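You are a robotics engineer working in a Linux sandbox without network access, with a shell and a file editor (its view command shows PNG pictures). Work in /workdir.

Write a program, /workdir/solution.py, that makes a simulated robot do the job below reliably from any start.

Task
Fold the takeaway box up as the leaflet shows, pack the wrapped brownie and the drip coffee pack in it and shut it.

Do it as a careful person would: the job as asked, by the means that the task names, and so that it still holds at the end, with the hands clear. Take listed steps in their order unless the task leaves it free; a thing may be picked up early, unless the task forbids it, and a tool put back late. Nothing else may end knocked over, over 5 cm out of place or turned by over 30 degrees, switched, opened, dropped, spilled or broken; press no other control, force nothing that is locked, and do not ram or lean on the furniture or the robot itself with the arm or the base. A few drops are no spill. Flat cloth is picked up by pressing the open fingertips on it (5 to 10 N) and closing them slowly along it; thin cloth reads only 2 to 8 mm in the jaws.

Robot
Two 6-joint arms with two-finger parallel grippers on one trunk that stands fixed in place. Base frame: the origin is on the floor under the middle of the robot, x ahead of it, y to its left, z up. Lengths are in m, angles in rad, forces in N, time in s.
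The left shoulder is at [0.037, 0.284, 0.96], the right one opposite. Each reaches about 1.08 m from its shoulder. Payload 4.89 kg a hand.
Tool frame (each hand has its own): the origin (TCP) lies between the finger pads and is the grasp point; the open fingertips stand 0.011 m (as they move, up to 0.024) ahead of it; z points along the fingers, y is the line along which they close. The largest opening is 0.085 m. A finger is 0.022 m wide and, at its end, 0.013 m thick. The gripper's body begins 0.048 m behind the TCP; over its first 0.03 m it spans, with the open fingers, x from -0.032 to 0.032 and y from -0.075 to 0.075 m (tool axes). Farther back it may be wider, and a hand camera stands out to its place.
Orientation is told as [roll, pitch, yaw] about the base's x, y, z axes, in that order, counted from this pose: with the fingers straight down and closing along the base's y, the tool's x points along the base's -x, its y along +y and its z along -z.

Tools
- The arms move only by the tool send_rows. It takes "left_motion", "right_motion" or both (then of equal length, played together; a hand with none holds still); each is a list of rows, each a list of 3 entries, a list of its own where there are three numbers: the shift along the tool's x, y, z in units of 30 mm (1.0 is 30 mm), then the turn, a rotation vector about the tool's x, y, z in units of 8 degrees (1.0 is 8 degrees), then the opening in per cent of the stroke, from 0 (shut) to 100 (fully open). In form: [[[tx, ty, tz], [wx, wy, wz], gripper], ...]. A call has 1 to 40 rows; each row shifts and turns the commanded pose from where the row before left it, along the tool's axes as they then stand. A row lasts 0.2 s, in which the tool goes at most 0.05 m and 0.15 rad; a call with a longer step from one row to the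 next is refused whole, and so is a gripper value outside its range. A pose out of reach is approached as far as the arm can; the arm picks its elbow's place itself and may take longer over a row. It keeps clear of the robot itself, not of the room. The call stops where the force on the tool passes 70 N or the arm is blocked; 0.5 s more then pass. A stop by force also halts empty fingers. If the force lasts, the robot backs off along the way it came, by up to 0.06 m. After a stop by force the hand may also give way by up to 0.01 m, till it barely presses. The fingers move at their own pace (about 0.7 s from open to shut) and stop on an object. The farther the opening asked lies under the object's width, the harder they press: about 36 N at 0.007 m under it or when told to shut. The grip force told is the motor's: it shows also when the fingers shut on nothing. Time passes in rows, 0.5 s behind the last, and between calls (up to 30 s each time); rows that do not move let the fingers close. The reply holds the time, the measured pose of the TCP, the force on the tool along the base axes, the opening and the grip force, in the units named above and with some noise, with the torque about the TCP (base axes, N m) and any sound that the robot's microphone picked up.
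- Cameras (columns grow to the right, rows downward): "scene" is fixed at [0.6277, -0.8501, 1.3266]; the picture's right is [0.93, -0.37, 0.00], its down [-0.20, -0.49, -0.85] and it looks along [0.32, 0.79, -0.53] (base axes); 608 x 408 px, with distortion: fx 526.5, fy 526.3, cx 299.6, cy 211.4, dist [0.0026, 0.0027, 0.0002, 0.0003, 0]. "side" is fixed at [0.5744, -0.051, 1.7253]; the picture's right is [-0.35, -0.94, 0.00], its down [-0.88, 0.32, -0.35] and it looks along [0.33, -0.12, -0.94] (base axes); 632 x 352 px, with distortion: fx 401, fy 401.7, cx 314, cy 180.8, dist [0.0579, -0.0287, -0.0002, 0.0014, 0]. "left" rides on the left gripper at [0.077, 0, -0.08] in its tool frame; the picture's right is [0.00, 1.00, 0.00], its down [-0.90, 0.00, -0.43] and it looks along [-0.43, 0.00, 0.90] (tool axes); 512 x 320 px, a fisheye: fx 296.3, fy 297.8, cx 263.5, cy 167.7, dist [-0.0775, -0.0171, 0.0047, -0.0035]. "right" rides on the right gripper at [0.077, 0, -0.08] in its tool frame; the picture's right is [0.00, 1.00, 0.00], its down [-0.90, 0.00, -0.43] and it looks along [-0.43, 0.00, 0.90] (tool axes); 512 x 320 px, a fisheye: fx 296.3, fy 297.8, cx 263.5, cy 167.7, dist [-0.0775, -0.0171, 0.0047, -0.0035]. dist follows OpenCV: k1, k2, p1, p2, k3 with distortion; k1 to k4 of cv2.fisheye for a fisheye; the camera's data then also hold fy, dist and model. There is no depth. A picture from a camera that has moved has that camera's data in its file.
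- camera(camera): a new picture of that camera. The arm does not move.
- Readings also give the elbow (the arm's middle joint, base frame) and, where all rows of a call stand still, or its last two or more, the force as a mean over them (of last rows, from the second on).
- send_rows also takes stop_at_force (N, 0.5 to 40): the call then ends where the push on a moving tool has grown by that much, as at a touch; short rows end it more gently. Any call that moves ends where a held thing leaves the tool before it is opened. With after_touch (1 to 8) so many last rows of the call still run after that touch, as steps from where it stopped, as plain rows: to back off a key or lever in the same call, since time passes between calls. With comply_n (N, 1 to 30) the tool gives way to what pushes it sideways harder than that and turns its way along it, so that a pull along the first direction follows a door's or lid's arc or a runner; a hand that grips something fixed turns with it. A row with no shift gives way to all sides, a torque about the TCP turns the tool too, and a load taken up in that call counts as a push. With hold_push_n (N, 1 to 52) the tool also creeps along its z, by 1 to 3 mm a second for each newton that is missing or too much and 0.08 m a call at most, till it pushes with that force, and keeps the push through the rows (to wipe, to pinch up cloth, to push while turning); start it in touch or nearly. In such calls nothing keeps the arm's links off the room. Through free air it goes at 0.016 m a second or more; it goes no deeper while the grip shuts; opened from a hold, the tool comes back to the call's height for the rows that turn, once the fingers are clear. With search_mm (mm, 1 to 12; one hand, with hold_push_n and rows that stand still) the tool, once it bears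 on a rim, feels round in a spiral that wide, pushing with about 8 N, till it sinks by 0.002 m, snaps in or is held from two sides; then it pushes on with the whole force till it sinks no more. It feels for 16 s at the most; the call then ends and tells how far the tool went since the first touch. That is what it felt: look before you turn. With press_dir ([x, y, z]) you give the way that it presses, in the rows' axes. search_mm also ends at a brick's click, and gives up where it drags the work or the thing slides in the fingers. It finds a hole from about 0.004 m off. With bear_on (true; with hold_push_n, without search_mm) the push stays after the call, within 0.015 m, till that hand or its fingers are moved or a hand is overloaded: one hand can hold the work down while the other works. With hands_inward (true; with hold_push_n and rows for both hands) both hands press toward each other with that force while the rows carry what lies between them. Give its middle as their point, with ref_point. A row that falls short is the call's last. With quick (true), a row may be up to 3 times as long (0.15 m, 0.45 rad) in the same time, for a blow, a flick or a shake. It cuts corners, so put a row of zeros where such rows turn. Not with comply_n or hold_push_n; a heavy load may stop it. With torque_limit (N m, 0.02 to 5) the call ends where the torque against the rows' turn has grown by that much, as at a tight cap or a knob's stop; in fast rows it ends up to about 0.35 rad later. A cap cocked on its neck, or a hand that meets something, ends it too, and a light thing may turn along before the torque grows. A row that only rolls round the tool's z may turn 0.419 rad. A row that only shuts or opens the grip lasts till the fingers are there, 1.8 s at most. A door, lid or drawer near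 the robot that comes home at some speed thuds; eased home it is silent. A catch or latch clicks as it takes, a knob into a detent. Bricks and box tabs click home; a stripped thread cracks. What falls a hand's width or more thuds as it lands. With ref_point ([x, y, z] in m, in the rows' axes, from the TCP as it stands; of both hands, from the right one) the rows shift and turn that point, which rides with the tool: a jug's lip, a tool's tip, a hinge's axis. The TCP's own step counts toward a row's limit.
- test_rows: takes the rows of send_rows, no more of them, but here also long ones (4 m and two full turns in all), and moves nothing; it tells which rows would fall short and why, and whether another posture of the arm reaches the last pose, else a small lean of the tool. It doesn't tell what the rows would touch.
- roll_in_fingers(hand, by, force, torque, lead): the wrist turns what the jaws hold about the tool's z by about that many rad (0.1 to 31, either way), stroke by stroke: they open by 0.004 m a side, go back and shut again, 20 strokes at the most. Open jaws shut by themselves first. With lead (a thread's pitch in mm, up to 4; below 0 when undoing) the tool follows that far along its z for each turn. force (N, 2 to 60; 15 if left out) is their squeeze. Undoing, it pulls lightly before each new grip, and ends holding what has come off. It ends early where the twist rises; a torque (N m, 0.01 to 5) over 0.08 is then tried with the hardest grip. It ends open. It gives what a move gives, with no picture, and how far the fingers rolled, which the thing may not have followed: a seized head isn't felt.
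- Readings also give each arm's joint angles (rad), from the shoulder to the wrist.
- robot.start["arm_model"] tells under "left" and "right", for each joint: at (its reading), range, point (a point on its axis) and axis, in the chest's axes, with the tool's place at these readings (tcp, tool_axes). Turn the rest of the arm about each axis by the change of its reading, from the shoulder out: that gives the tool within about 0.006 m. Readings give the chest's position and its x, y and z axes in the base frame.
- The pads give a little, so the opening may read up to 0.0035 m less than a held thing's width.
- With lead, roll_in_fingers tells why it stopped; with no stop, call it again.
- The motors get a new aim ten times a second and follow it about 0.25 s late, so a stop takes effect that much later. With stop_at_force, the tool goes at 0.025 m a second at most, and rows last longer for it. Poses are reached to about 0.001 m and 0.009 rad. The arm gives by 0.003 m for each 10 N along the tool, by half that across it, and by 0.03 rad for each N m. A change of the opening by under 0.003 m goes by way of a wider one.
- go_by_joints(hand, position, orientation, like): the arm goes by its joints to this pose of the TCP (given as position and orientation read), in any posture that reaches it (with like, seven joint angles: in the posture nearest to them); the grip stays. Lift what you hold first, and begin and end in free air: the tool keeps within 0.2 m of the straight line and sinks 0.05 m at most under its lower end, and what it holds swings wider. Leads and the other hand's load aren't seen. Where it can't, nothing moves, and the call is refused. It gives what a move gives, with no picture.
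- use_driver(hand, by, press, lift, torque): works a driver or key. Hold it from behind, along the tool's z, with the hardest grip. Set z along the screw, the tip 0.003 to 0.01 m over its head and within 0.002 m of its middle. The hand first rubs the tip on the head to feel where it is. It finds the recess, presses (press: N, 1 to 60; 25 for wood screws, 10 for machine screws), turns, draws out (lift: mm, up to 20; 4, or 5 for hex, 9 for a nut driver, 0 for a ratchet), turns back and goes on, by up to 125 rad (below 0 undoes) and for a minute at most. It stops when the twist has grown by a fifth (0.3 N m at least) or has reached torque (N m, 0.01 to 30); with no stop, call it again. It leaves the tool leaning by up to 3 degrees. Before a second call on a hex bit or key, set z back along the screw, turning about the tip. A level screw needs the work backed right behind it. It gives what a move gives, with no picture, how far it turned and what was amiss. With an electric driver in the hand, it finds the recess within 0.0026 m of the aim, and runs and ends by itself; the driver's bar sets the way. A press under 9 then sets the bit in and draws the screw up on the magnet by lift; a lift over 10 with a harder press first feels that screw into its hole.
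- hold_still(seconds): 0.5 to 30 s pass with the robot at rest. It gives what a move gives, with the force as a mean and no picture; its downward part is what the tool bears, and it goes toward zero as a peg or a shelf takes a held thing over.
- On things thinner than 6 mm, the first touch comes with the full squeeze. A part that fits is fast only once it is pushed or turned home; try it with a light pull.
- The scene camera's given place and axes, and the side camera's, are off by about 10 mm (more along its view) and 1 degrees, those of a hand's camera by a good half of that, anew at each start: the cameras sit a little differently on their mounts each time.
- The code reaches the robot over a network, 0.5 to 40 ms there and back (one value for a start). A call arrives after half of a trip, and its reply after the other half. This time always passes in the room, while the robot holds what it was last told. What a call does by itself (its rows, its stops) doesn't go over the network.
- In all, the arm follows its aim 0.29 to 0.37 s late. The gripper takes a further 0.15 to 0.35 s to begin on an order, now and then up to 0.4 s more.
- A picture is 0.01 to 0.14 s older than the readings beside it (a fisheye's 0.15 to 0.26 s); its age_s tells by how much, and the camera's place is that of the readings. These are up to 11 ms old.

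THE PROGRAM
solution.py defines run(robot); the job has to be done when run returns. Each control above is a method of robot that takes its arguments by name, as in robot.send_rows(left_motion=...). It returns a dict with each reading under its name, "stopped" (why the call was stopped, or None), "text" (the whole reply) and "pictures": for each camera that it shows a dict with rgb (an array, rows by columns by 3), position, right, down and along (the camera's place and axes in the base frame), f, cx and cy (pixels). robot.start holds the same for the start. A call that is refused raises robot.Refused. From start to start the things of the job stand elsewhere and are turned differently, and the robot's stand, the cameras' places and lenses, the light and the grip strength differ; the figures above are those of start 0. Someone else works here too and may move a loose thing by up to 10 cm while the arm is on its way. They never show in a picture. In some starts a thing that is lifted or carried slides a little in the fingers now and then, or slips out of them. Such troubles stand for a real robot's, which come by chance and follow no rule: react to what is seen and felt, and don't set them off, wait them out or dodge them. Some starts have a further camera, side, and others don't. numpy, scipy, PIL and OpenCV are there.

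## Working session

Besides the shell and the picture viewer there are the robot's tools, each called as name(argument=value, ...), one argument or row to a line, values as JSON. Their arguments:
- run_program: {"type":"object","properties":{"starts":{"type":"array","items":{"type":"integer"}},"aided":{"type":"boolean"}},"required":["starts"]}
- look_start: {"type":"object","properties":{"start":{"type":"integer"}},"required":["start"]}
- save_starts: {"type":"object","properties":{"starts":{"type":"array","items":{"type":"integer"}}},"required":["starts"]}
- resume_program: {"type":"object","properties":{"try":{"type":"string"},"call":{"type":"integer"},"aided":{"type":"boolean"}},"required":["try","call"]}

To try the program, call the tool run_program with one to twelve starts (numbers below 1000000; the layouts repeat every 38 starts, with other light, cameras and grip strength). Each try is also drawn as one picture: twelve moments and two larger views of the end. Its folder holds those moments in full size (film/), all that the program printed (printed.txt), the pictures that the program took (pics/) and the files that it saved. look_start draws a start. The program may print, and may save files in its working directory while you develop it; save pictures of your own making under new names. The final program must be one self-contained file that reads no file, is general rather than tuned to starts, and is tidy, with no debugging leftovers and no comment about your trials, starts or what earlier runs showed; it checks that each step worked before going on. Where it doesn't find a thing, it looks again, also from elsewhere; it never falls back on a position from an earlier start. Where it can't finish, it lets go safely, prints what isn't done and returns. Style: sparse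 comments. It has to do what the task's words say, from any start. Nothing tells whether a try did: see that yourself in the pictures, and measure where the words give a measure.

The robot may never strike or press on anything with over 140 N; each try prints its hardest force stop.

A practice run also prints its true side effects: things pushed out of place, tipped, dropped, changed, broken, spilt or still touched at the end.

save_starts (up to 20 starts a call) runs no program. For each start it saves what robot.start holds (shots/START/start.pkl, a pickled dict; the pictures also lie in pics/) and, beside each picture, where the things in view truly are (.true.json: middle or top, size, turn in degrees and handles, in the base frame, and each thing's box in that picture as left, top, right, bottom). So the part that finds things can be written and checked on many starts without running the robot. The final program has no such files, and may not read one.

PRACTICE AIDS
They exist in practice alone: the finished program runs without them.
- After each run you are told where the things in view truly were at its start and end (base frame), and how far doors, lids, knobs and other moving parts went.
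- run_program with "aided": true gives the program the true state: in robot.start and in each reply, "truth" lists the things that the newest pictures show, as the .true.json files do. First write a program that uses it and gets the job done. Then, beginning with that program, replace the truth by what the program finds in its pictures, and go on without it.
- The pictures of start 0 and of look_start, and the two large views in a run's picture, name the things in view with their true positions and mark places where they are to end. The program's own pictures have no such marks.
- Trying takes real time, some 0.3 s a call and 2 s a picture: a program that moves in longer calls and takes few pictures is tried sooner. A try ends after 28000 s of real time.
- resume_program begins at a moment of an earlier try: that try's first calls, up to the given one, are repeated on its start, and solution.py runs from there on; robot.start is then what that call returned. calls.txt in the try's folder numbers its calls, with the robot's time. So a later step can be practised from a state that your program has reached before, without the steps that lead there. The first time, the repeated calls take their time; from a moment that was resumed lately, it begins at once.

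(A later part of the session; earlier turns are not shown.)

```bash
cd /workdir && cat src/a_base.py src/b_vision.py
```

```text
"""Folds the takeaway box, packs the coffee and the brownie and shuts the lid.

Lengths are in mm and angles in degrees. The box's frame has its origin on the board under the
middle of the floor, u toward the lid, v to the left and z up. A side s is +1 (left) or -1 (right).
"""
import re
from contextlib import suppress
from copy import copy
from itertools import product
from typing import NamedTuple

import cv2
import numpy as np
from scipy.spatial.transform import Rotation

LEFT, RIGHT = 1, -1
HAND = {LEFT: 'left', RIGHT: 'right'}
U, V, Z = np.eye(3)
UPRIGHT = np.diag([-1.0, 1.0, -1.0])
SHOULDER = np.array([60.0, 420.0, 960.0])
TRUNK_FRONT, ARM_CONTACT = 290, 105
TABLE_WIDTH, PACK_HEIGHT = 800, 17
LEAFLET_DEPTH, SHELF_DEPTH, SHELF_HEIGHT = 450, 350, 490  # from the table's near edge


class Failed(Exception):
    pass


def vec(*values):
    return np.array(values, float)


def unit(v):
    return v / np.linalg.norm(v, axis=-1, keepdims=True)


def sin(a):
    return np.sin(np.radians(a))


def cos(a):
    return np.cos(np.radians(a))


def way(a):
    return vec(cos(a), 0, sin(a))


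def heading(a):
    return vec(cos(a), sin(a), 0)


def wrap(a, period=360):
    return (a + period / 2) % period - period / 2


def turn(axis, a):
    return Rotation.from_rotvec(axis * np.radians(a)).as_matrix()


def frame(z, y):
    z = unit(z)
    y = unit(y - z * (y @ z))
    return np.column_stack([np.cross(y, z), y, z])


def lean(ahead=0, left=0, spin=0):
    """Fingers down, the hand's body leaning toward +u and +v."""
    return turn(V, ahead) @ turn(U, -left) @ turn(Z, spin) @ UPRIGHT


def tip_length(gap):
    return np.interp(gap, (0, 20.6, 42.9, 64, 85), (23.9, 24.0, 22.0, 17.9, 10.9))


class Pose(NamedTuple):
    p: np.ndarray
    R: np.ndarray
    gap: float = 0

    def shift(self, u=0, v=0, z=0):
        return self._replace(p=self.p + (u, v, z))

    def back(self, distance):
        return self._replace(p=self.p - distance * self.R[:, 2])

    def opened(self, gap):
        return self._replace(gap=gap)

    def height(self):
        half, tip = self.gap / 2, tip_length(self.gap)
        corners = np.abs(self.R[2, :2]) @ vec((11, 9), (half + 6.35, half + 13))
        return self.p[2] + (self.R[2, 2] * vec(tip, tip - 4) - corners).min()

    def at_height(self, z):
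        return self.shift(z=z - self.height())

    def toward(self, other, share):
        step = Rotation.from_matrix(self.R.T @ other.R).as_rotvec()
        return Pose(self.p + share * (other.p - self.p), self.R @ Rotation.from_rotvec(share * step).as_matrix(), other.gap)


def tip_at(point, R, gap=0, x=0, y=0, up=0):
    """The pose that brings the finger's point (x, y, up from its tip) to this point."""
    return Pose(vec(*point) - R @ vec(x, y, tip_length(gap) - up), R, gap)


HALF = 1.5
SIZES = {'coffee': (95, 48, 16), 'brownie': (75, 46, 17)}
GRIP_TILTS = {'coffee': 28, 'brownie': 18}
GRIP_GAPS = {'coffee': 43, 'brownie': 39.5}
CARRY_HEIGHTS = {'coffee': 108, 'brownie': 95}
HAND_BODY = (((-60, 45), (-46, 46), (-200, -45)), ((-55, 55), (-55, 55), (-290, -190)), ((30, 100), (-26, 26), (-130, -72)))


def mirrored(*half):
    return [*half, *[(u, -v) for u, v in reversed(half)]]


def slab(outline, height):
    return vec(*[(*point, z) for z in (0, height) for point in outline])


def make_panels():
    """Each panel's parent, crease direction and corners in the flat blank; the first lies on its crease."""
    panels = {'floor': (None, U, mirrored((-44, 88), (44, 88))),
              'front': ('floor', V, mirrored((-44, 86.5), (-102.3, 86.5))),
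              'back': ('floor', -V, mirrored((44, 86.5), (102, 86.5))),
              'lid': ('back', -V, mirrored((102, 78), (186.5, 78))),
              'flap': ('lid', -V, mirrored((186.5, 73), (222, 73), (233, 66), (238, 53)))}
    ear = vec((46.5, 85), (100.5, 85), (100, 101), (84, 125.5), (46.5, 125.5))
    for s in HAND:
        for key, parent, outline in (
                (('ear', -1, s), 'front', ear * (-1, 1)), (('ear', 1, s), 'back', ear),
                (('outer', s), 'floor', vec((-45.5, 88), (45.5, 88), (45.5, 146.3), (-45.5, 146.3))),
                (('top', s), ('outer', s), vec((-42, 146.3), (42, 146.3), (42, 153), (-42, 153))),
                (('inner', s), ('top', s), vec((-41.5, 153), (41.5, 153), (38.5, 209.5), (-38.5, 209.5))),
                (('wing', s), 'lid', vec((104, 77), (179, 77), (163, 127), (150, 125), (128, 113), (111, 95)))):
            panels[key] = (parent, s * U, outline * (1, s))
    return {key: (parent, axis, slab(outline, 2 * HALF)) for key, (parent, axis, outline) in panels.items()}


PANELS = make_panels()


def placing(state):
    return turn(Z, state['yaw']), vec(state['x'], state['y'], state['z'])


def box_shape(state):
    frames, solids = {None: placing(state)}, []
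    for key, (parent, axis, corners) in PANELS.items():
        R, origin = frames[parent]
        if state.get(key):
            pivot, fold = corners[0] + HALF * Z, turn(axis, state[key])
            R, origin = R @ fold, origin + R @ (pivot - fold @ pivot)
        frames[key] = R, origin
        solids.append(corners @ R.T + origin)
    return solids


def item_shape(state):
    (length, width, height), (R, origin) = state['size'], placing(state)
    return [slab(mirrored((-length / 2, width / 2), (length / 2, width / 2)), height) @ R.T + origin]


def sample(image, points):
    points = points.astype(np.float32)
    return cv2.remap(image, points[..., 0], points[..., 1], cv2.INTER_LINEAR)


def fill(image, points, value=1):
    cv2.fillConvexPoly(image, cv2.convexHull(np.int32(np.clip(points, -2000, 2000) * 16)), value, shift=4)


class Picture:
    """An undistorted picture. Its layer `pale` is +1 on card, -1 on wood and 0 where it cannot tell."""

    def __init__(self, camera, data, mounts, hands):
        self.camera, self.f = camera, data['f']
        self.place = 1000 * vec(*data['position']), vec(data['right'], data['down'], data['along'])
        self.mount(mounts)
        fisheye = data.get('model') == 'fisheye'
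        size = np.int32(vec(*data['rgb'].shape[1::-1]) * (1.55 if fisheye else 1))
        self.centre = size / 2
        lens = vec((self.f, 0, data['cx']), (0, data.get('fy', self.f), data['cy']), (0, 0, 1))
        ideal = vec((self.f, 0, self.centre[0]), (0, self.f, self.centre[1]), (0, 0, 1))
        maps = (cv2.fisheye if fisheye else cv2).initUndistortRectifyMap(
            lens, vec(*data.get('dist', [0] * 4)), np.eye(3), ideal, tuple(size.tolist()), cv2.CV_32FC1)
        rgb = cv2.remap(cv2.GaussianBlur(np.float32(data['rgb']), (0, 0), 0.6), *maps, cv2.INTER_LINEAR)
        self.red, self.green, blue = cv2.split(rgb + 3)
        self.ratio = np.minimum(blue / self.red, 1)
        self.known = cv2.erode(np.float32(rgb.sum(2) > 25), np.ones((3, 3)))
        for s, hand in hands.items():
            self.hide(hand, HAND[s] == camera)
        self.warmth = (self.red - blue) / np.float32(np.median(np.append((self.red - blue)[self.ratio < 0.35], 100)))
        self.pale = self.known * np.clip(np.minimum((self.ratio - 0.45) / 0.08, (0.75 - self.warmth) / 0.1), -1, 1)

    def for_packs(self):
        """A copy whose layers also tell a pack's dark sides from wood."""
        twin = copy(self)
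        twin.ratio, twin.pale = 0.8 * (1 - np.clip(self.warmth, 0.3, 1)), self.known * np.clip((0.58 - self.warmth) / 0.1, -1, 1)
        return twin

    def mount(self, values):
        """Corrects the camera's place, axes and blur by the values known for it."""
        if (self.camera, 0) in values or not hasattr(self, 'eye'):
            error, (eye, axes) = vec(*[values.get((self.camera, i), 0) for i in range(7)]), self.place
            self.eye, self.axes, self.blur = eye + error[:3] @ axes, turn(error[3:6], 1) @ axes, error[6]

    def hide(self, hand, own):
        half, tip = hand.gap / 2, tip_length(hand.gap)
        blocks = [((-x, x), side * vec(*y), z) for side in HAND for x, y, z in (
            (15, (half - 4, half + 17), (tip - 45, tip + 4)), (17, (half, half + 37), (-45, tip - 27)), (22, (0, 78), (-80, -38)))]
        for block in blocks + ([] if own else list(HAND_BODY)):
            corners = hand.p + vec(*product(*block)) @ hand.R.T
            if ((corners - self.eye) @ self.axes[2]).max() > 20:
                fill(self.known, self.project(corners), 0)

    def project(self, points):
        local = (points - self.eye) @ self.axes.T
        return self.centre + self.f * local[..., :2] / np.maximum(local[..., 2:], 5)

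    def outline(self, solids):
        mask = np.zeros_like(self.pale)
        for solid in solids:
            fill(mask, self.project(solid))
        return mask

    def edges(self, solids, reach):
        """Pairs points of the silhouette with the nearest steps from wood to something paler."""
        corners, rows, first = self.project(np.vstack(solids)), [], 0
        for solid in solids:
            hull = first + cv2.convexHull(np.float32(corners[first:first + len(solid)]), returnPoints=False)[:, 0]
            for i, j in zip(hull, np.roll(hull, -1)):
                count = min(int(np.linalg.norm(corners[j] - corners[i]) / 5), 100)
                rows += [(i, j, (n + 0.5) / count) for n in range(count)]
            first += len(solid)
        i, j, t = vec(*rows or [(0, 1, 0)]).T
        blend = np.eye(first)[np.int32(i)] * (1 - t[:, None]) + np.eye(first)[np.int32(j)] * t[:, None]
        points, normals = self.project(blend @ np.vstack(solids)), unit(corners[np.int32(j)] - corners[np.int32(i)])[:, ::-1] * (1, -1)
        offsets = np.arange(-reach - 3, reach + 3.1, 0.5)
        lines = points[:, None] + offsets[:, None] * normals[:, None]
        ratio, pale = sample(self.ratio, lines), sample(self.pale, lines)
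        step = (ratio[:, 4:-8] - ratio[:, 8:-4]) * (pale[:, :-12] > 0) * (pale[:, 12:] < 0)
        best = np.argmax(step * np.exp(-(offsets[6:-6] / reach) ** 2), axis=1)
        near = step * (np.abs(np.arange(step.shape[1]) - best[:, None]) < 4)
        weights = np.maximum(near - near.max(1, keepdims=True) / 2, 1e-9)
        found = points + normals * (weights @ offsets[6:-6] / weights.sum(1))[:, None]
        outside = points[:, None] + vec((2,), (4,)) * normals[:, None]
        visible = (sample(self.outline(solids), outside).max(1) < 0.5) & (np.abs(pale[:, [2 * reach, -2 * reach - 1]]).min(1) > 0.2)
        keep = visible & (near.max(1) > 0.07)
        return blend[keep], normals[keep], found[keep], visible.sum()


def refine(pictures, shape, state, spreads, reaches=(12, 8, 5, 3)):
    """Fits the values named in spreads. Returns the new state and each picture's share of silhouette that fits."""
    keys, scales = list(spreads), vec(*spreads.values())
    start, x = vec(*[state.get(key, 0) for key in keys]), np.zeros(len(keys))

    def trial(x):
        values = state | dict(zip(keys, start + x * scales))
        for picture in pictures:
            picture.mount(values)
        return values

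    def misfits(x):
        corners = np.vstack(shape(trial(x)))
        return [((picture.project(blend @ corners) - found) * normals).sum(1) + picture.blur
                for picture, (blend, normals, found, _) in zip(pictures, pairs)]

    for reach in reaches:
        solids = shape(trial(x))
        pairs = [picture.edges(solids, reach) for picture in pictures]
        misfit = np.concatenate(misfits(x))
        slopes = np.column_stack([np.concatenate(misfits(x + 0.01 * e)) - misfit for e in np.eye(len(x))]) / 0.01
        change = np.zeros(len(x))
        for width in reach * vec(1, 0.6, 0.4, 0.3, 0.3):
            weighted = slopes.T / (1 + ((misfit + slopes @ change) / width) ** 2) ** 2 / 2
            change = -np.linalg.solve(weighted @ slopes + np.eye(len(x)), weighted @ misfit + x)
        x = x + change
    return trial(x), [(np.abs(misfit) < 1.5).sum() / (pair[3] + 10) for misfit, pair in zip(misfits(x), pairs)]


def scan(pictures, shape, state, ranges, cost=0):
    """Tries a grid of values for the one whose silhouette covers most card and least wood."""
    def merit(values):
        solids = shape(state | values)
        return (sum(np.vdot(picture.outline(solids), picture.pale) for picture in pictures)
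                - cost * sum(abs(value - state[key]) for key, value in values.items()))
    return state | max((dict(zip(ranges, values)) for values in product(*ranges.values())), key=merit)


def ground(centre, radius, z, cell):
    steps = np.arange(-radius, radius + 1, cell)
    return np.stack(np.broadcast_arrays(centre[0] + steps, centre[1] + steps[:, None], z), axis=-1)


def search(layers, shape, state, grids, yaws):
    """Finds where the shape, seen from above, lies on the layers with a rim of wood around it."""
    cell, best = grids[0][0, 1, 0] - grids[0][0, 0, 0], (-np.inf, None)
    plans = [sum(sample(layer, picture.project(grid)) for picture, layer in layers) for grid in grids]
    for yaw in yaws:
        solids = shape(state | {'x': 0, 'y': 0, 'z': 0, 'yaw': yaw})
        radius = int(np.abs(np.vstack(solids)).max() / cell) + 6
        inside = np.zeros((2 * radius + 1,) * 2, np.float32)
        for solid in solids:
            fill(inside, solid[:, :2] / cell + radius)
        rim = cv2.dilate(inside, np.ones((9, 9))) - cv2.dilate(inside, np.ones((3, 3)))
        for grid, plan in zip(grids, plans):
            match = np.minimum(*[cv2.filter2D(plan, -1, kernel, borderType=cv2.BORDER_CONSTANT)
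                                 for kernel in (inside / inside.sum(), -rim / rim.sum())])
            if match.max() > best[0]:
                best = match.max(), state | dict(zip('xyz', grid.reshape(-1, 3)[match.argmax()]), yaw=yaw)
    return best
```

```bash
cd /workdir && cat src/c_arms.py src/e_job.py
```

```text
class Arms:
    """Moves the hands through poses given in the box's frame."""

    def __init__(self, robot):
        self.robot, self.last = robot, robot.start
        self.origin, self.axes = np.zeros(3), np.eye(3)
        self.aims = {s: self.measured(s) for s in HAND}
        self.samples = {s: 0 for s in HAND}
        self.bearing = {s: False for s in HAND}
        self.carrying, self.clicks = None, 0

    def measured(self, s):
        R = Rotation.from_euler('xyz', self.last[HAND[s] + '_orientation']).as_matrix() @ UPRIGHT
        return Pose(1000 * vec(*self.last[HAND[s] + '_position']), R, self.gap(s))

    def local(self, pose):
        return Pose(self.axes.T @ (pose.p - self.origin), self.axes.T @ pose.R, pose.gap)

    def world(self, pose):
        return Pose(self.origin + self.axes @ pose.p, self.axes @ pose.R, pose.gap)

    def aim(self, s):
        return self.local(self.aims[s])

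    def pose(self, s):
        return self.local(self.measured(s))

    def gap(self, s):
        return 1000 * self.last[HAND[s] + '_opening']

    def gripping(self, s):
        return 1 < self.gap(s) < 82 and self.last[HAND[s] + '_grasp_force'] > 0.45

    def force(self, s):
        return self.axes.T @ vec(*self.last[HAND[s] + '_wrist_force'])

    def anchor(self, s):
        self.aims[s] = self.measured(s).opened(self.aims[s].gap)
        self.samples[s] = 0

    def sample(self, paths, step):
        now, samples = {s: self.aims[s] for s in paths}, []
        for i in range(max(map(len, paths.values()))):
            goals = {s: self.world(path[min(i, len(path) - 1)]) for s, path in paths.items()}
            size = max(max(np.linalg.norm(goals[s].p - now[s].p) / step,
                           Rotation.from_matrix(now[s].R.T @ goals[s].R).magnitude() / 0.13) for s in paths)
            count = max(1, int(np.ceil(size - 1e-6)))
            samples += [{s: now[s].toward(goals[s], (j + 1) / count) for s in paths} for j in range(count)]
            now = goals
        return samples

    def rows(self, s, samples):
        poses = [self.aims[s]] + [sample[s] for sample in samples]
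        return [[(a.R.T @ (b.p - a.p) / 30).tolist(),
                 (Rotation.from_matrix(a.R.T @ b.R).as_rotvec() / np.radians(8)).tolist(),
                 float(np.clip(b.gap / 0.85, 0, 100))] for a, b in zip(poses, poses[1:])]

    def check_spacing(self, samples):
        tracks = {s: [self.aims[s]] + [sample.get(s, self.aims[s]) for sample in samples] for s in HAND}
        distances = spacing(*[(s, vec(*[pose.p for pose in track]), vec(*[pose.R[:, 2] for pose in track])) for s, track in tracks.items()])
        if distances.min() < min(ARM_CONTACT, distances[0] - 5):
            raise Failed('the arms would meet')

    def check_load(self):
        for _ in range(3):
            if not self.carrying or self.gripping(self.carrying):
                return
            self.dwell(0.5)
        self.carrying = None
        raise Failed('the load slipped out of the fingers')

    def move(self, paths, step=35, wait=0, **options):
        """Returns False if the motion ended early at a touch."""
        samples = self.sample(paths, step)
        self.check_spacing(samples)
        samples += samples[-1:] * wait
        while samples:
            part, samples = samples[:40], samples[40:]
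            self.last = self.robot.send_rows(**{HAND[s] + '_motion': self.rows(s, part) for s in paths}, **options)
            stopped, short = self.last['stopped'], 'short by' in self.last['text']
            self.clicks += 'click' in self.last['text']
            for s in paths:
                self.aims[s] = part[-1][s]
                if stopped or short or 'hold_push_n' in options:
                    self.anchor(s)
                elif np.linalg.norm(self.force(s)) < 2.2:
                    # Rows are relative, so free readings are averaged into the aim to cancel its offset.
                    self.samples[s] = min(self.samples[s] + 1, 3)
                    self.aims[s] = self.aims[s].toward(self.measured(s).opened(self.aims[s].gap), 1 / self.samples[s])
            self.check_load()
            if stopped and 'held thing' in stopped:
                rest = part[int(re.search(r'row (\d+)', stopped).group(1)) - 1:] + samples
                samples = self.sample({s: [self.local(sample[s]) for sample in rest] for s in paths}, step + 1)
            elif stopped and 'stop_at_force' in options:
                return False
            elif stopped:
                raise Failed('a hand was stopped: ' + stopped)
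            elif short and max(np.linalg.norm(self.aims[s].p - part[-1][s].p) for s in paths) > 15:
                raise Failed('a pose is out of reach')
        return True

    def go(self, s, *path, **options):
        return self.move({s: path}, **options)

    def arrive(self, s, *path, **options):
        self.go(s, *path, **options)
        self.go(s, path[-1])

    def grip(self, s, gap, wait=4):
        self.go(s, self.aim(s).opened(gap), wait=wait)
        return self.gap(s)

    def touch(self, s, z, force=3):
        return not self.go(s, self.aim(s).at_height(z), step=3, stop_at_force=force)

    def push(self, s, path, force, **options):
        return self.go(s, *path, hold_push_n=force, press_dir=(-path[0].R[2]).tolist(), **options)

    def bear(self, s, force, wait=7):
        self.push(s, [self.aim(s)], force, wait=wait, bear_on=True)
        self.bearing[s] = True

    def relax(self, s, force):
        for _ in range(3):
            sideways = self.force(s)[:2]
            if np.linalg.norm(sideways) < 3:
                break
            self.push(s, [self.aim(s).shift(*sideways / 2.8)], force, wait=2, bear_on=True)

    def lift(self, s, z=32):
        self.go(s, self.aim(s).shift(z=z), step=10, wait=1)
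        self.anchor(s)
        self.samples[s], self.bearing[s] = 1, False

    def let_go(self, s):
        if self.gripping(s):
            self.go(s, self.aim(s).shift(z=0.5))
            self.anchor(s)
            if self.carrying == s:
                self.touch(s, 3)
                self.carrying = None
            self.grip(s, min(self.gap(s) + (21 if self.gap(s) < 30 else 10), 85), 3)
        elif self.bearing[s]:
            self.lift(s, 20)
        self.go(s, self.aim(s).back(75))
        self.bearing[s] = False

    def dwell(self, seconds=8):
        self.last = self.robot.hold_still(seconds=seconds)
        self.clicks += 'click' in self.last['text']


def skeleton(s, points, tool):
    """For TCPs and tool directions: the arm's bends from shoulder to hand, its stretch and the sine of the wrist's bend."""
    base = SHOULDER * (1, s, 1)
    wrist = points - 242 * tool - base
    bearing = np.arctan2(wrist[..., 1], wrist[..., 0]) + s * np.arcsin(133 / np.maximum(np.hypot(wrist[..., 0], wrist[..., 1]), 133))
    side = np.stack([-np.sin(bearing), np.cos(bearing), 0 * bearing], axis=-1)
    link, offset = np.cross(tool, side), -133 * s * side
    end = wrist - 99.7 * unit(link) - offset
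    span = np.linalg.norm(end, axis=-1, keepdims=True)
    along = (span ** 2 + 425 ** 2 - 392 ** 2) / (2 * span)
    elbow = unit(end) * along + np.cross(unit(end), side) * np.sqrt(np.maximum(425 ** 2 - along ** 2, 0))
    return base + vec(offset, elbow + 1.3 * offset, elbow, end, end + offset, wrist, wrist + 120 * tool, wrist - 50 * tool), span[..., 0], np.linalg.norm(link, axis=-1)


def strain(s, points, tool, table):
    """Grows from 0 as the arm comes near its limits, the trunk, the board, the leaflet or the wall shelf."""
    (bends, span, bend), (axes, origin) = skeleton(s, points, tool), placing(table)
    depth, across, height = np.moveaxis((vec(*np.linspace(bends[2], bends[3], 7), 1.4 * bends[4] - 0.4 * bends[5], bends[5]) - origin) @ axes, -1, 0)
    excesses = ((span - 770) / 30, (0.4 - bend) / 0.15, (TRUNK_FRONT - bends[5:7, ..., 0].min(0)) / 25,
                (np.min([PACK_HEIGHT - height, depth, TABLE_WIDTH / 2 - np.abs(across)], axis=0).max(0) + 58) / 10,
                (depth[-1] - LEAFLET_DEPTH + 90) / 20, (np.minimum(depth - SHELF_DEPTH, height - SHELF_HEIGHT).max(0) + 90) / 20)
    return sum(np.maximum(excess, 0) ** 2 for excess in excesses)


def spacing(*arms):
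    """The distance between the middle lines of two arms, each given as for skeleton."""
    one, other = [np.concatenate(np.linspace(bends[:-1], bends[1:], 7, dtype=np.float32)) for bends, _, _ in (skeleton(*arm) for arm in arms)]
    return np.min([np.linalg.norm(other - point, axis=-1).min(0) for point in one], axis=0)


def crowding(*arms):
    return (np.maximum(ARM_CONTACT + 35 - spacing(*arms), 0) / 15) ** 2


CREASES = [key for key in PANELS if key != 'floor']
EDGE_MARGIN = 25
MOUNT_SPREADS = {(camera, i): spread for camera in HAND.values() for i, spread in enumerate((5, 5, 5, 0.6, 0.6, 0.6, 0.5))}
VIEWS = ((-100, 210, 250), (-150, 230, 330), (-20, 270, 300))


def table_edge(pictures, box):
    """A frame on the table's near edge, in front of the box, with its x pointing into the table."""
    grid = ground((box['x'], box['y']), 450, box['z'], 5)
    votes = vec(*[sample(picture.pale, picture.project(grid)) for picture in pictures])
    wood = cv2.morphologyEx(np.uint8((votes.min(0) < -0.5) & (votes.max(0) < 0.5)), cv2.MORPH_OPEN, np.ones((3, 3)))
    _, labels, stats, _ = cv2.connectedComponentsWithStats(wood)
    points = grid[labels == 1 + stats[1:, cv2.CC_STAT_AREA].argmax()] - placing(box)[1]
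    gap, yaw = min((-(points @ heading(yaw)).min(), yaw) for yaw in range(-70, 71))
    return dict(zip('xyz', placing(box)[1] - gap * heading(yaw)), yaw=yaw)


class Job:
    """Keeps what is known of the box, the packs and the table, and the cameras' corrections."""

    def __init__(self, robot):
        self.robot, self.arms = robot, Arms(robot)
        self.mounts, self.items, self.box, self.table = {}, {}, {}, {}
        self.level, self.locks = 0, {}

    def picture(self, camera, reply=None):
        data = (reply or self.robot.camera(camera=camera))['pictures'][camera]
        return Picture(camera, data, self.mounts, {s: self.arms.measured(s) for s in HAND})

    def settle(self, box):
        self.box = box
        self.arms.axes, self.arms.origin = placing(box | {'z': box['z'] + self.level})

    def find_blank(self, pictures, centre, heights):
        grids = [ground(centre, 560, z, 8) for z in heights]
        return search([(picture, picture.pale) for picture in pictures], box_shape, dict.fromkeys(CREASES, 0), grids, range(0, 360, 10))

    def strain(self, s, pose):
        pose = self.arms.world(pose)
        return strain(s, pose.p, pose.R[:, 2], self.table)

    def vantage(self, s, eye, target, spin=0):
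        """The camera's pose, drawn toward the table's edge as far as the arm needs it."""
        inward = self.arms.axes.T @ heading(self.table['yaw'])
        poses = [camera_pose(eye - back * inward, target, spin, 85) for back in range(0, 241, 30)]
        return min(poses, key=lambda pose: max(self.strain(s, pose), 0.3))

    def easiest(self, s, poses, *others):
        """The first of the poses that is within easy reach and clear of the other hand's poses."""
        def arm(s, pose):
            return s, self.arms.world(pose).p, self.arms.axes @ pose.R[:, 2]
        return min(poses, key=lambda pose: max(self.strain(s, pose) + max(
            crowding(arm(s, pose), arm(-s, other)) for other in (self.arms.aim(-s), *others)), 0.3))

    def view(self, s, eye=VIEWS[0]):
        yaw = self.table['yaw'] - self.box['yaw']
        spin = yaw if abs(yaw) > 55 else 0
        return self.easiest(s, [self.vantage(s, turn(Z, spin) @ ((vec(*eye) + shift) * (1, s, 1)), (30, 20 * s, 20), spin)
                                for shift in ((0, 0, 0), (0, 40, 0), (60, 30, 0), (0, 80, 0), (90, 70, 0))])

    def park(self, s, *others):
        spin = self.table['yaw'] - self.box['yaw']
        poses = [Pose(turn(Z, spin) @ (u, v * s, 180), lean(spin=spin), 85) for v in (270, 340, 420) for u in (-90, 0, 90)]
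        self.arms.go(s, self.easiest(s, poses, *others))

    def stereo(self, eye, target, spin=0):
        """Pictures from both hands, mirrored but for the spin."""
        shift = spin / 2 * V
        self.arms.move({s: [self.vantage(s, vec(*eye) * (1, s, 1) + shift - 110 * heading(spin),
                                         vec(*target) * (1, s, 1) + shift, spin)] for s in HAND}, wait=2)
        return [self.picture(camera) for camera in HAND.values()]

    def survey(self):
        """Finds the blank and the table's edge, and calibrates the hands' cameras on the blank."""
        arms, start = self.arms, self.robot.start
        pictures = [self.picture(camera, start) for camera in start['pictures']]
        for attempt in range(4):
            score, box = self.find_blank(pictures, (750, 0), range(600, 901, 20))
            if score > 0.6:
                self.table = table_edge(pictures, box)
                arms.axes, arms.origin = placing(self.table)[0], placing(box)[1] + 68 * heading(box['yaw'])
                pictures = self.stereo((-80, 200, 330), (-10, 110, 0))
                for spin in (55, -55):
                    pictures += self.stereo((-30, 115, 250), (-20, 100, 0), spin)
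                pictures += self.stereo((-60, 210, 250), (-40, 20, 0))
                box = self.find_blank(pictures, arms.origin, box['z'] + np.arange(-30, 31, 10))[1]
                box, shares = refine(pictures, box_shape, box, {'x': 20, 'y': 20, 'z': 20, 'yaw': 8} | MOUNT_SPREADS, (25, 16, 10, 6, 4, 3))
                if min(shares) > 0.55:
                    self.mounts = {key: box.pop(key) for key in MOUNT_SPREADS}
                    self.table = table_edge(pictures, box)
                    self.settle(box | {'yaw': wrap(box['yaw'])})
                    for name in SIZES:
                        self.spot(name, pictures, arms.origin, 560)
                    return
            arms.axes, arms.origin = np.eye(3), np.zeros(3)
            arms.move({s: [Pose(vec(480, 200 * s - 80, 1000), lean(-20, spin=30 * (attempt - 1)), 85)] for s in HAND}, wait=2)
            pictures = [self.picture(camera) for camera in start['pictures']]
        raise Failed('the blank was not found')

    def fit_box(self, pictures, box, doubtful):
        for key in doubtful:
            box = scan(pictures, box_shape, box, {key: [box[key], *range(-60 if key == 'lid' or 'ear' in key else 0, 125, 6)]}, 4)
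        spreads = {'x': 6, 'y': 6, 'yaw': 3} | {key: 8 for key in CREASES if box[key]}
        box, shares = refine(pictures, box_shape, box, spreads)
        return min(shares), box

    def refind_box(self, pictures, box):
        for step, count in ((24, 8), (8, 3)):
            box = scan(pictures, box_shape, box, {key: box[key] + step * np.arange(-count, count + 1) for key in 'xy'})
            box = scan(pictures, box_shape, box, {'yaw': box['yaw'] + step / 3 * np.arange(-count, count + 1)})
        return box

    def look(self, s, expected=None):
        """Measures the box's place and creases with a free hand; expected holds the creases just worked on."""
        expected, pictures = expected or {}, []
        for eye in VIEWS:
            self.arms.go(s, self.view(s, eye), wait=2)
            pictures.append(self.picture(HAND[s]))
            guess = self.box | expected
            share, box = self.fit_box(pictures, guess, expected)
            if share < 0.55:
                share, box = max((share, box), self.fit_box(pictures, self.refind_box(pictures, guess), expected), key=lambda fit: fit[0])
            if share > 0.45:
                self.settle(self.box | {key: box[key] for key in ('x', 'y', 'yaw', *expected)})
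                for name in self.items:
                    self.spot(name, pictures, placing(self.items[name])[1], 170)
                return box
        raise Failed('the box was not recognised')

    def confirm(self, s, folds):
        """Checks that each crease rests within its tolerance of the angle expected; those with none are hard to see."""
        self.box |= {key: angle for key, (angle, tolerance) in folds.items() if not tolerance}
        box = self.look(s, {key: angle for key, (angle, tolerance) in folds.items() if tolerance})
        if any(abs(box[key] - angle) > tolerance for key, (angle, tolerance) in folds.items() if tolerance):
            raise Failed('a fold does not stand as it should')

    def spot(self, name, pictures, centre, radius):
        """Looks for a pack on the board and notes its place if it is seen."""
        pictures, layers = [picture.for_packs() for picture in pictures], []
        for picture in pictures:
            green = np.clip((picture.green / picture.red - 1.07) / 0.05, -1, 1) * (1 if name == 'coffee' else -1)
            layers.append((picture, np.minimum(picture.pale, green) * picture.known * (1 - picture.outline(box_shape(self.box)))))
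        z = self.box['z']
        score, item = search(layers, item_shape, {'size': SIZES[name]}, [ground(centre, radius, z + 11, 4)], range(0, 180, 10))
        if score < 0.45:
            return False
        item, shares = refine(pictures, item_shape, item | {'z': z}, {'x': 10, 'y': 10, 'yaw': 10}, (10, 6, 4, 3))
        seen = min(score, 0.85) + max(shares) > 1.15
        if seen:
            self.items[name] = item
        return seen

    def seek(self, s, name):
        """Finds a pack from above where it was last seen, else anywhere around the box."""
        arms = self.arms
        places = [arms.axes.T @ (placing(self.items[name])[1] - arms.origin)] if name in self.items else []
        for place in places + [vec(170, 240 * s, 0), vec(30, 300 * s, 0)]:
            view = self.vantage(s, place + (-170, 0, 270), place)
            self.park(-s, view)
            arms.go(s, view, wait=2)
            if self.spot(name, [self.picture(HAND[s])], arms.origin + arms.axes @ place, 300):
                return True
        return False

    def free(self, s):
        if self.arms.bearing[s]:
            self.arms.let_go(s)
            self.look(s)

    def clear_hands(self):
        for s in sorted(HAND, key=self.arms.bearing.get):
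            self.free(s)
            self.park(s)

    def withdraw(self):
        """Lets go with both hands, the holding one last, and takes them away from the box."""
        arms = self.arms
        for s in sorted(HAND, key=arms.bearing.get):
            arms.anchor(s)
            with suppress(Failed, self.robot.Refused):
                if self.box and arms.pose(s).height() < 140:
                    arms.let_go(s)
                    arms.go(s, arms.aim(s).shift(v=60 * s, z=max(150 - arms.aim(s).height(), 0)))
            with suppress(Failed, self.robot.Refused):
                if self.box:
                    self.park(s)
            arms.bearing[s] = False

    def pinch(self, s, low, high, what, gap=0):
        if not low < self.arms.grip(s, gap) < high:
            raise Failed(what + ' was missed')

    def holds(self, s, hold):
        arms = self.arms
        return arms.bearing[s] and arms.gripping(s) == hold.pinch and np.linalg.norm((arms.pose(s).p - hold.pose.p)[:2]) < 8

    def hold(self, s, hold):
        """Holds the box with one hand and checks that with the other."""
        if self.holds(s, hold):
            return
        if self.arms.bearing[s]:
            self.arms.let_go(s)
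        self.free(-s)
        (self.take_wall if hold.pinch else self.press)(s, hold)

    def press(self, s, hold):
        arms, pose = self.arms, hold.pose
        via = [pose.shift(*shift) for shift in hold.via]
        for _ in range(4):
            far = np.linalg.norm(arms.aim(s).p - pose.p) > 130
            arms.arrive(s, *[pose.shift(z=90)] * int(far), *via, pose.shift(z=8), pose)
            touched = arms.touch(s, pose.height() - 16)
            error = arms.pose(s).height() - pose.height() + 9.2
            if touched and abs(error) < 4:
                arms.bear(s, hold.force)
                arms.relax(s, hold.force)
                self.look(-s)
                if np.linalg.norm((arms.pose(s).p - pose.p)[:2]) < 4:
                    self.level += error * (pose.height() < 20)
                    return self.settle(self.box)
            arms.lift(s, 70)
            self.look(-s)
        raise Failed('the box could not be held down')

    def take_wall(self, s, hold):
        arms = self.arms
        arms.arrive(s, hold.pose.back(110), hold.pose.back(60))
        if not arms.go(s, hold.pose, step=5, stop_at_force=6):
            raise Failed('the side wall was missed')
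        self.pinch(s, 7.5, 12, 'the side wall')
        arms.bear(s, hold.force, 3)
        self.look(-s)
```

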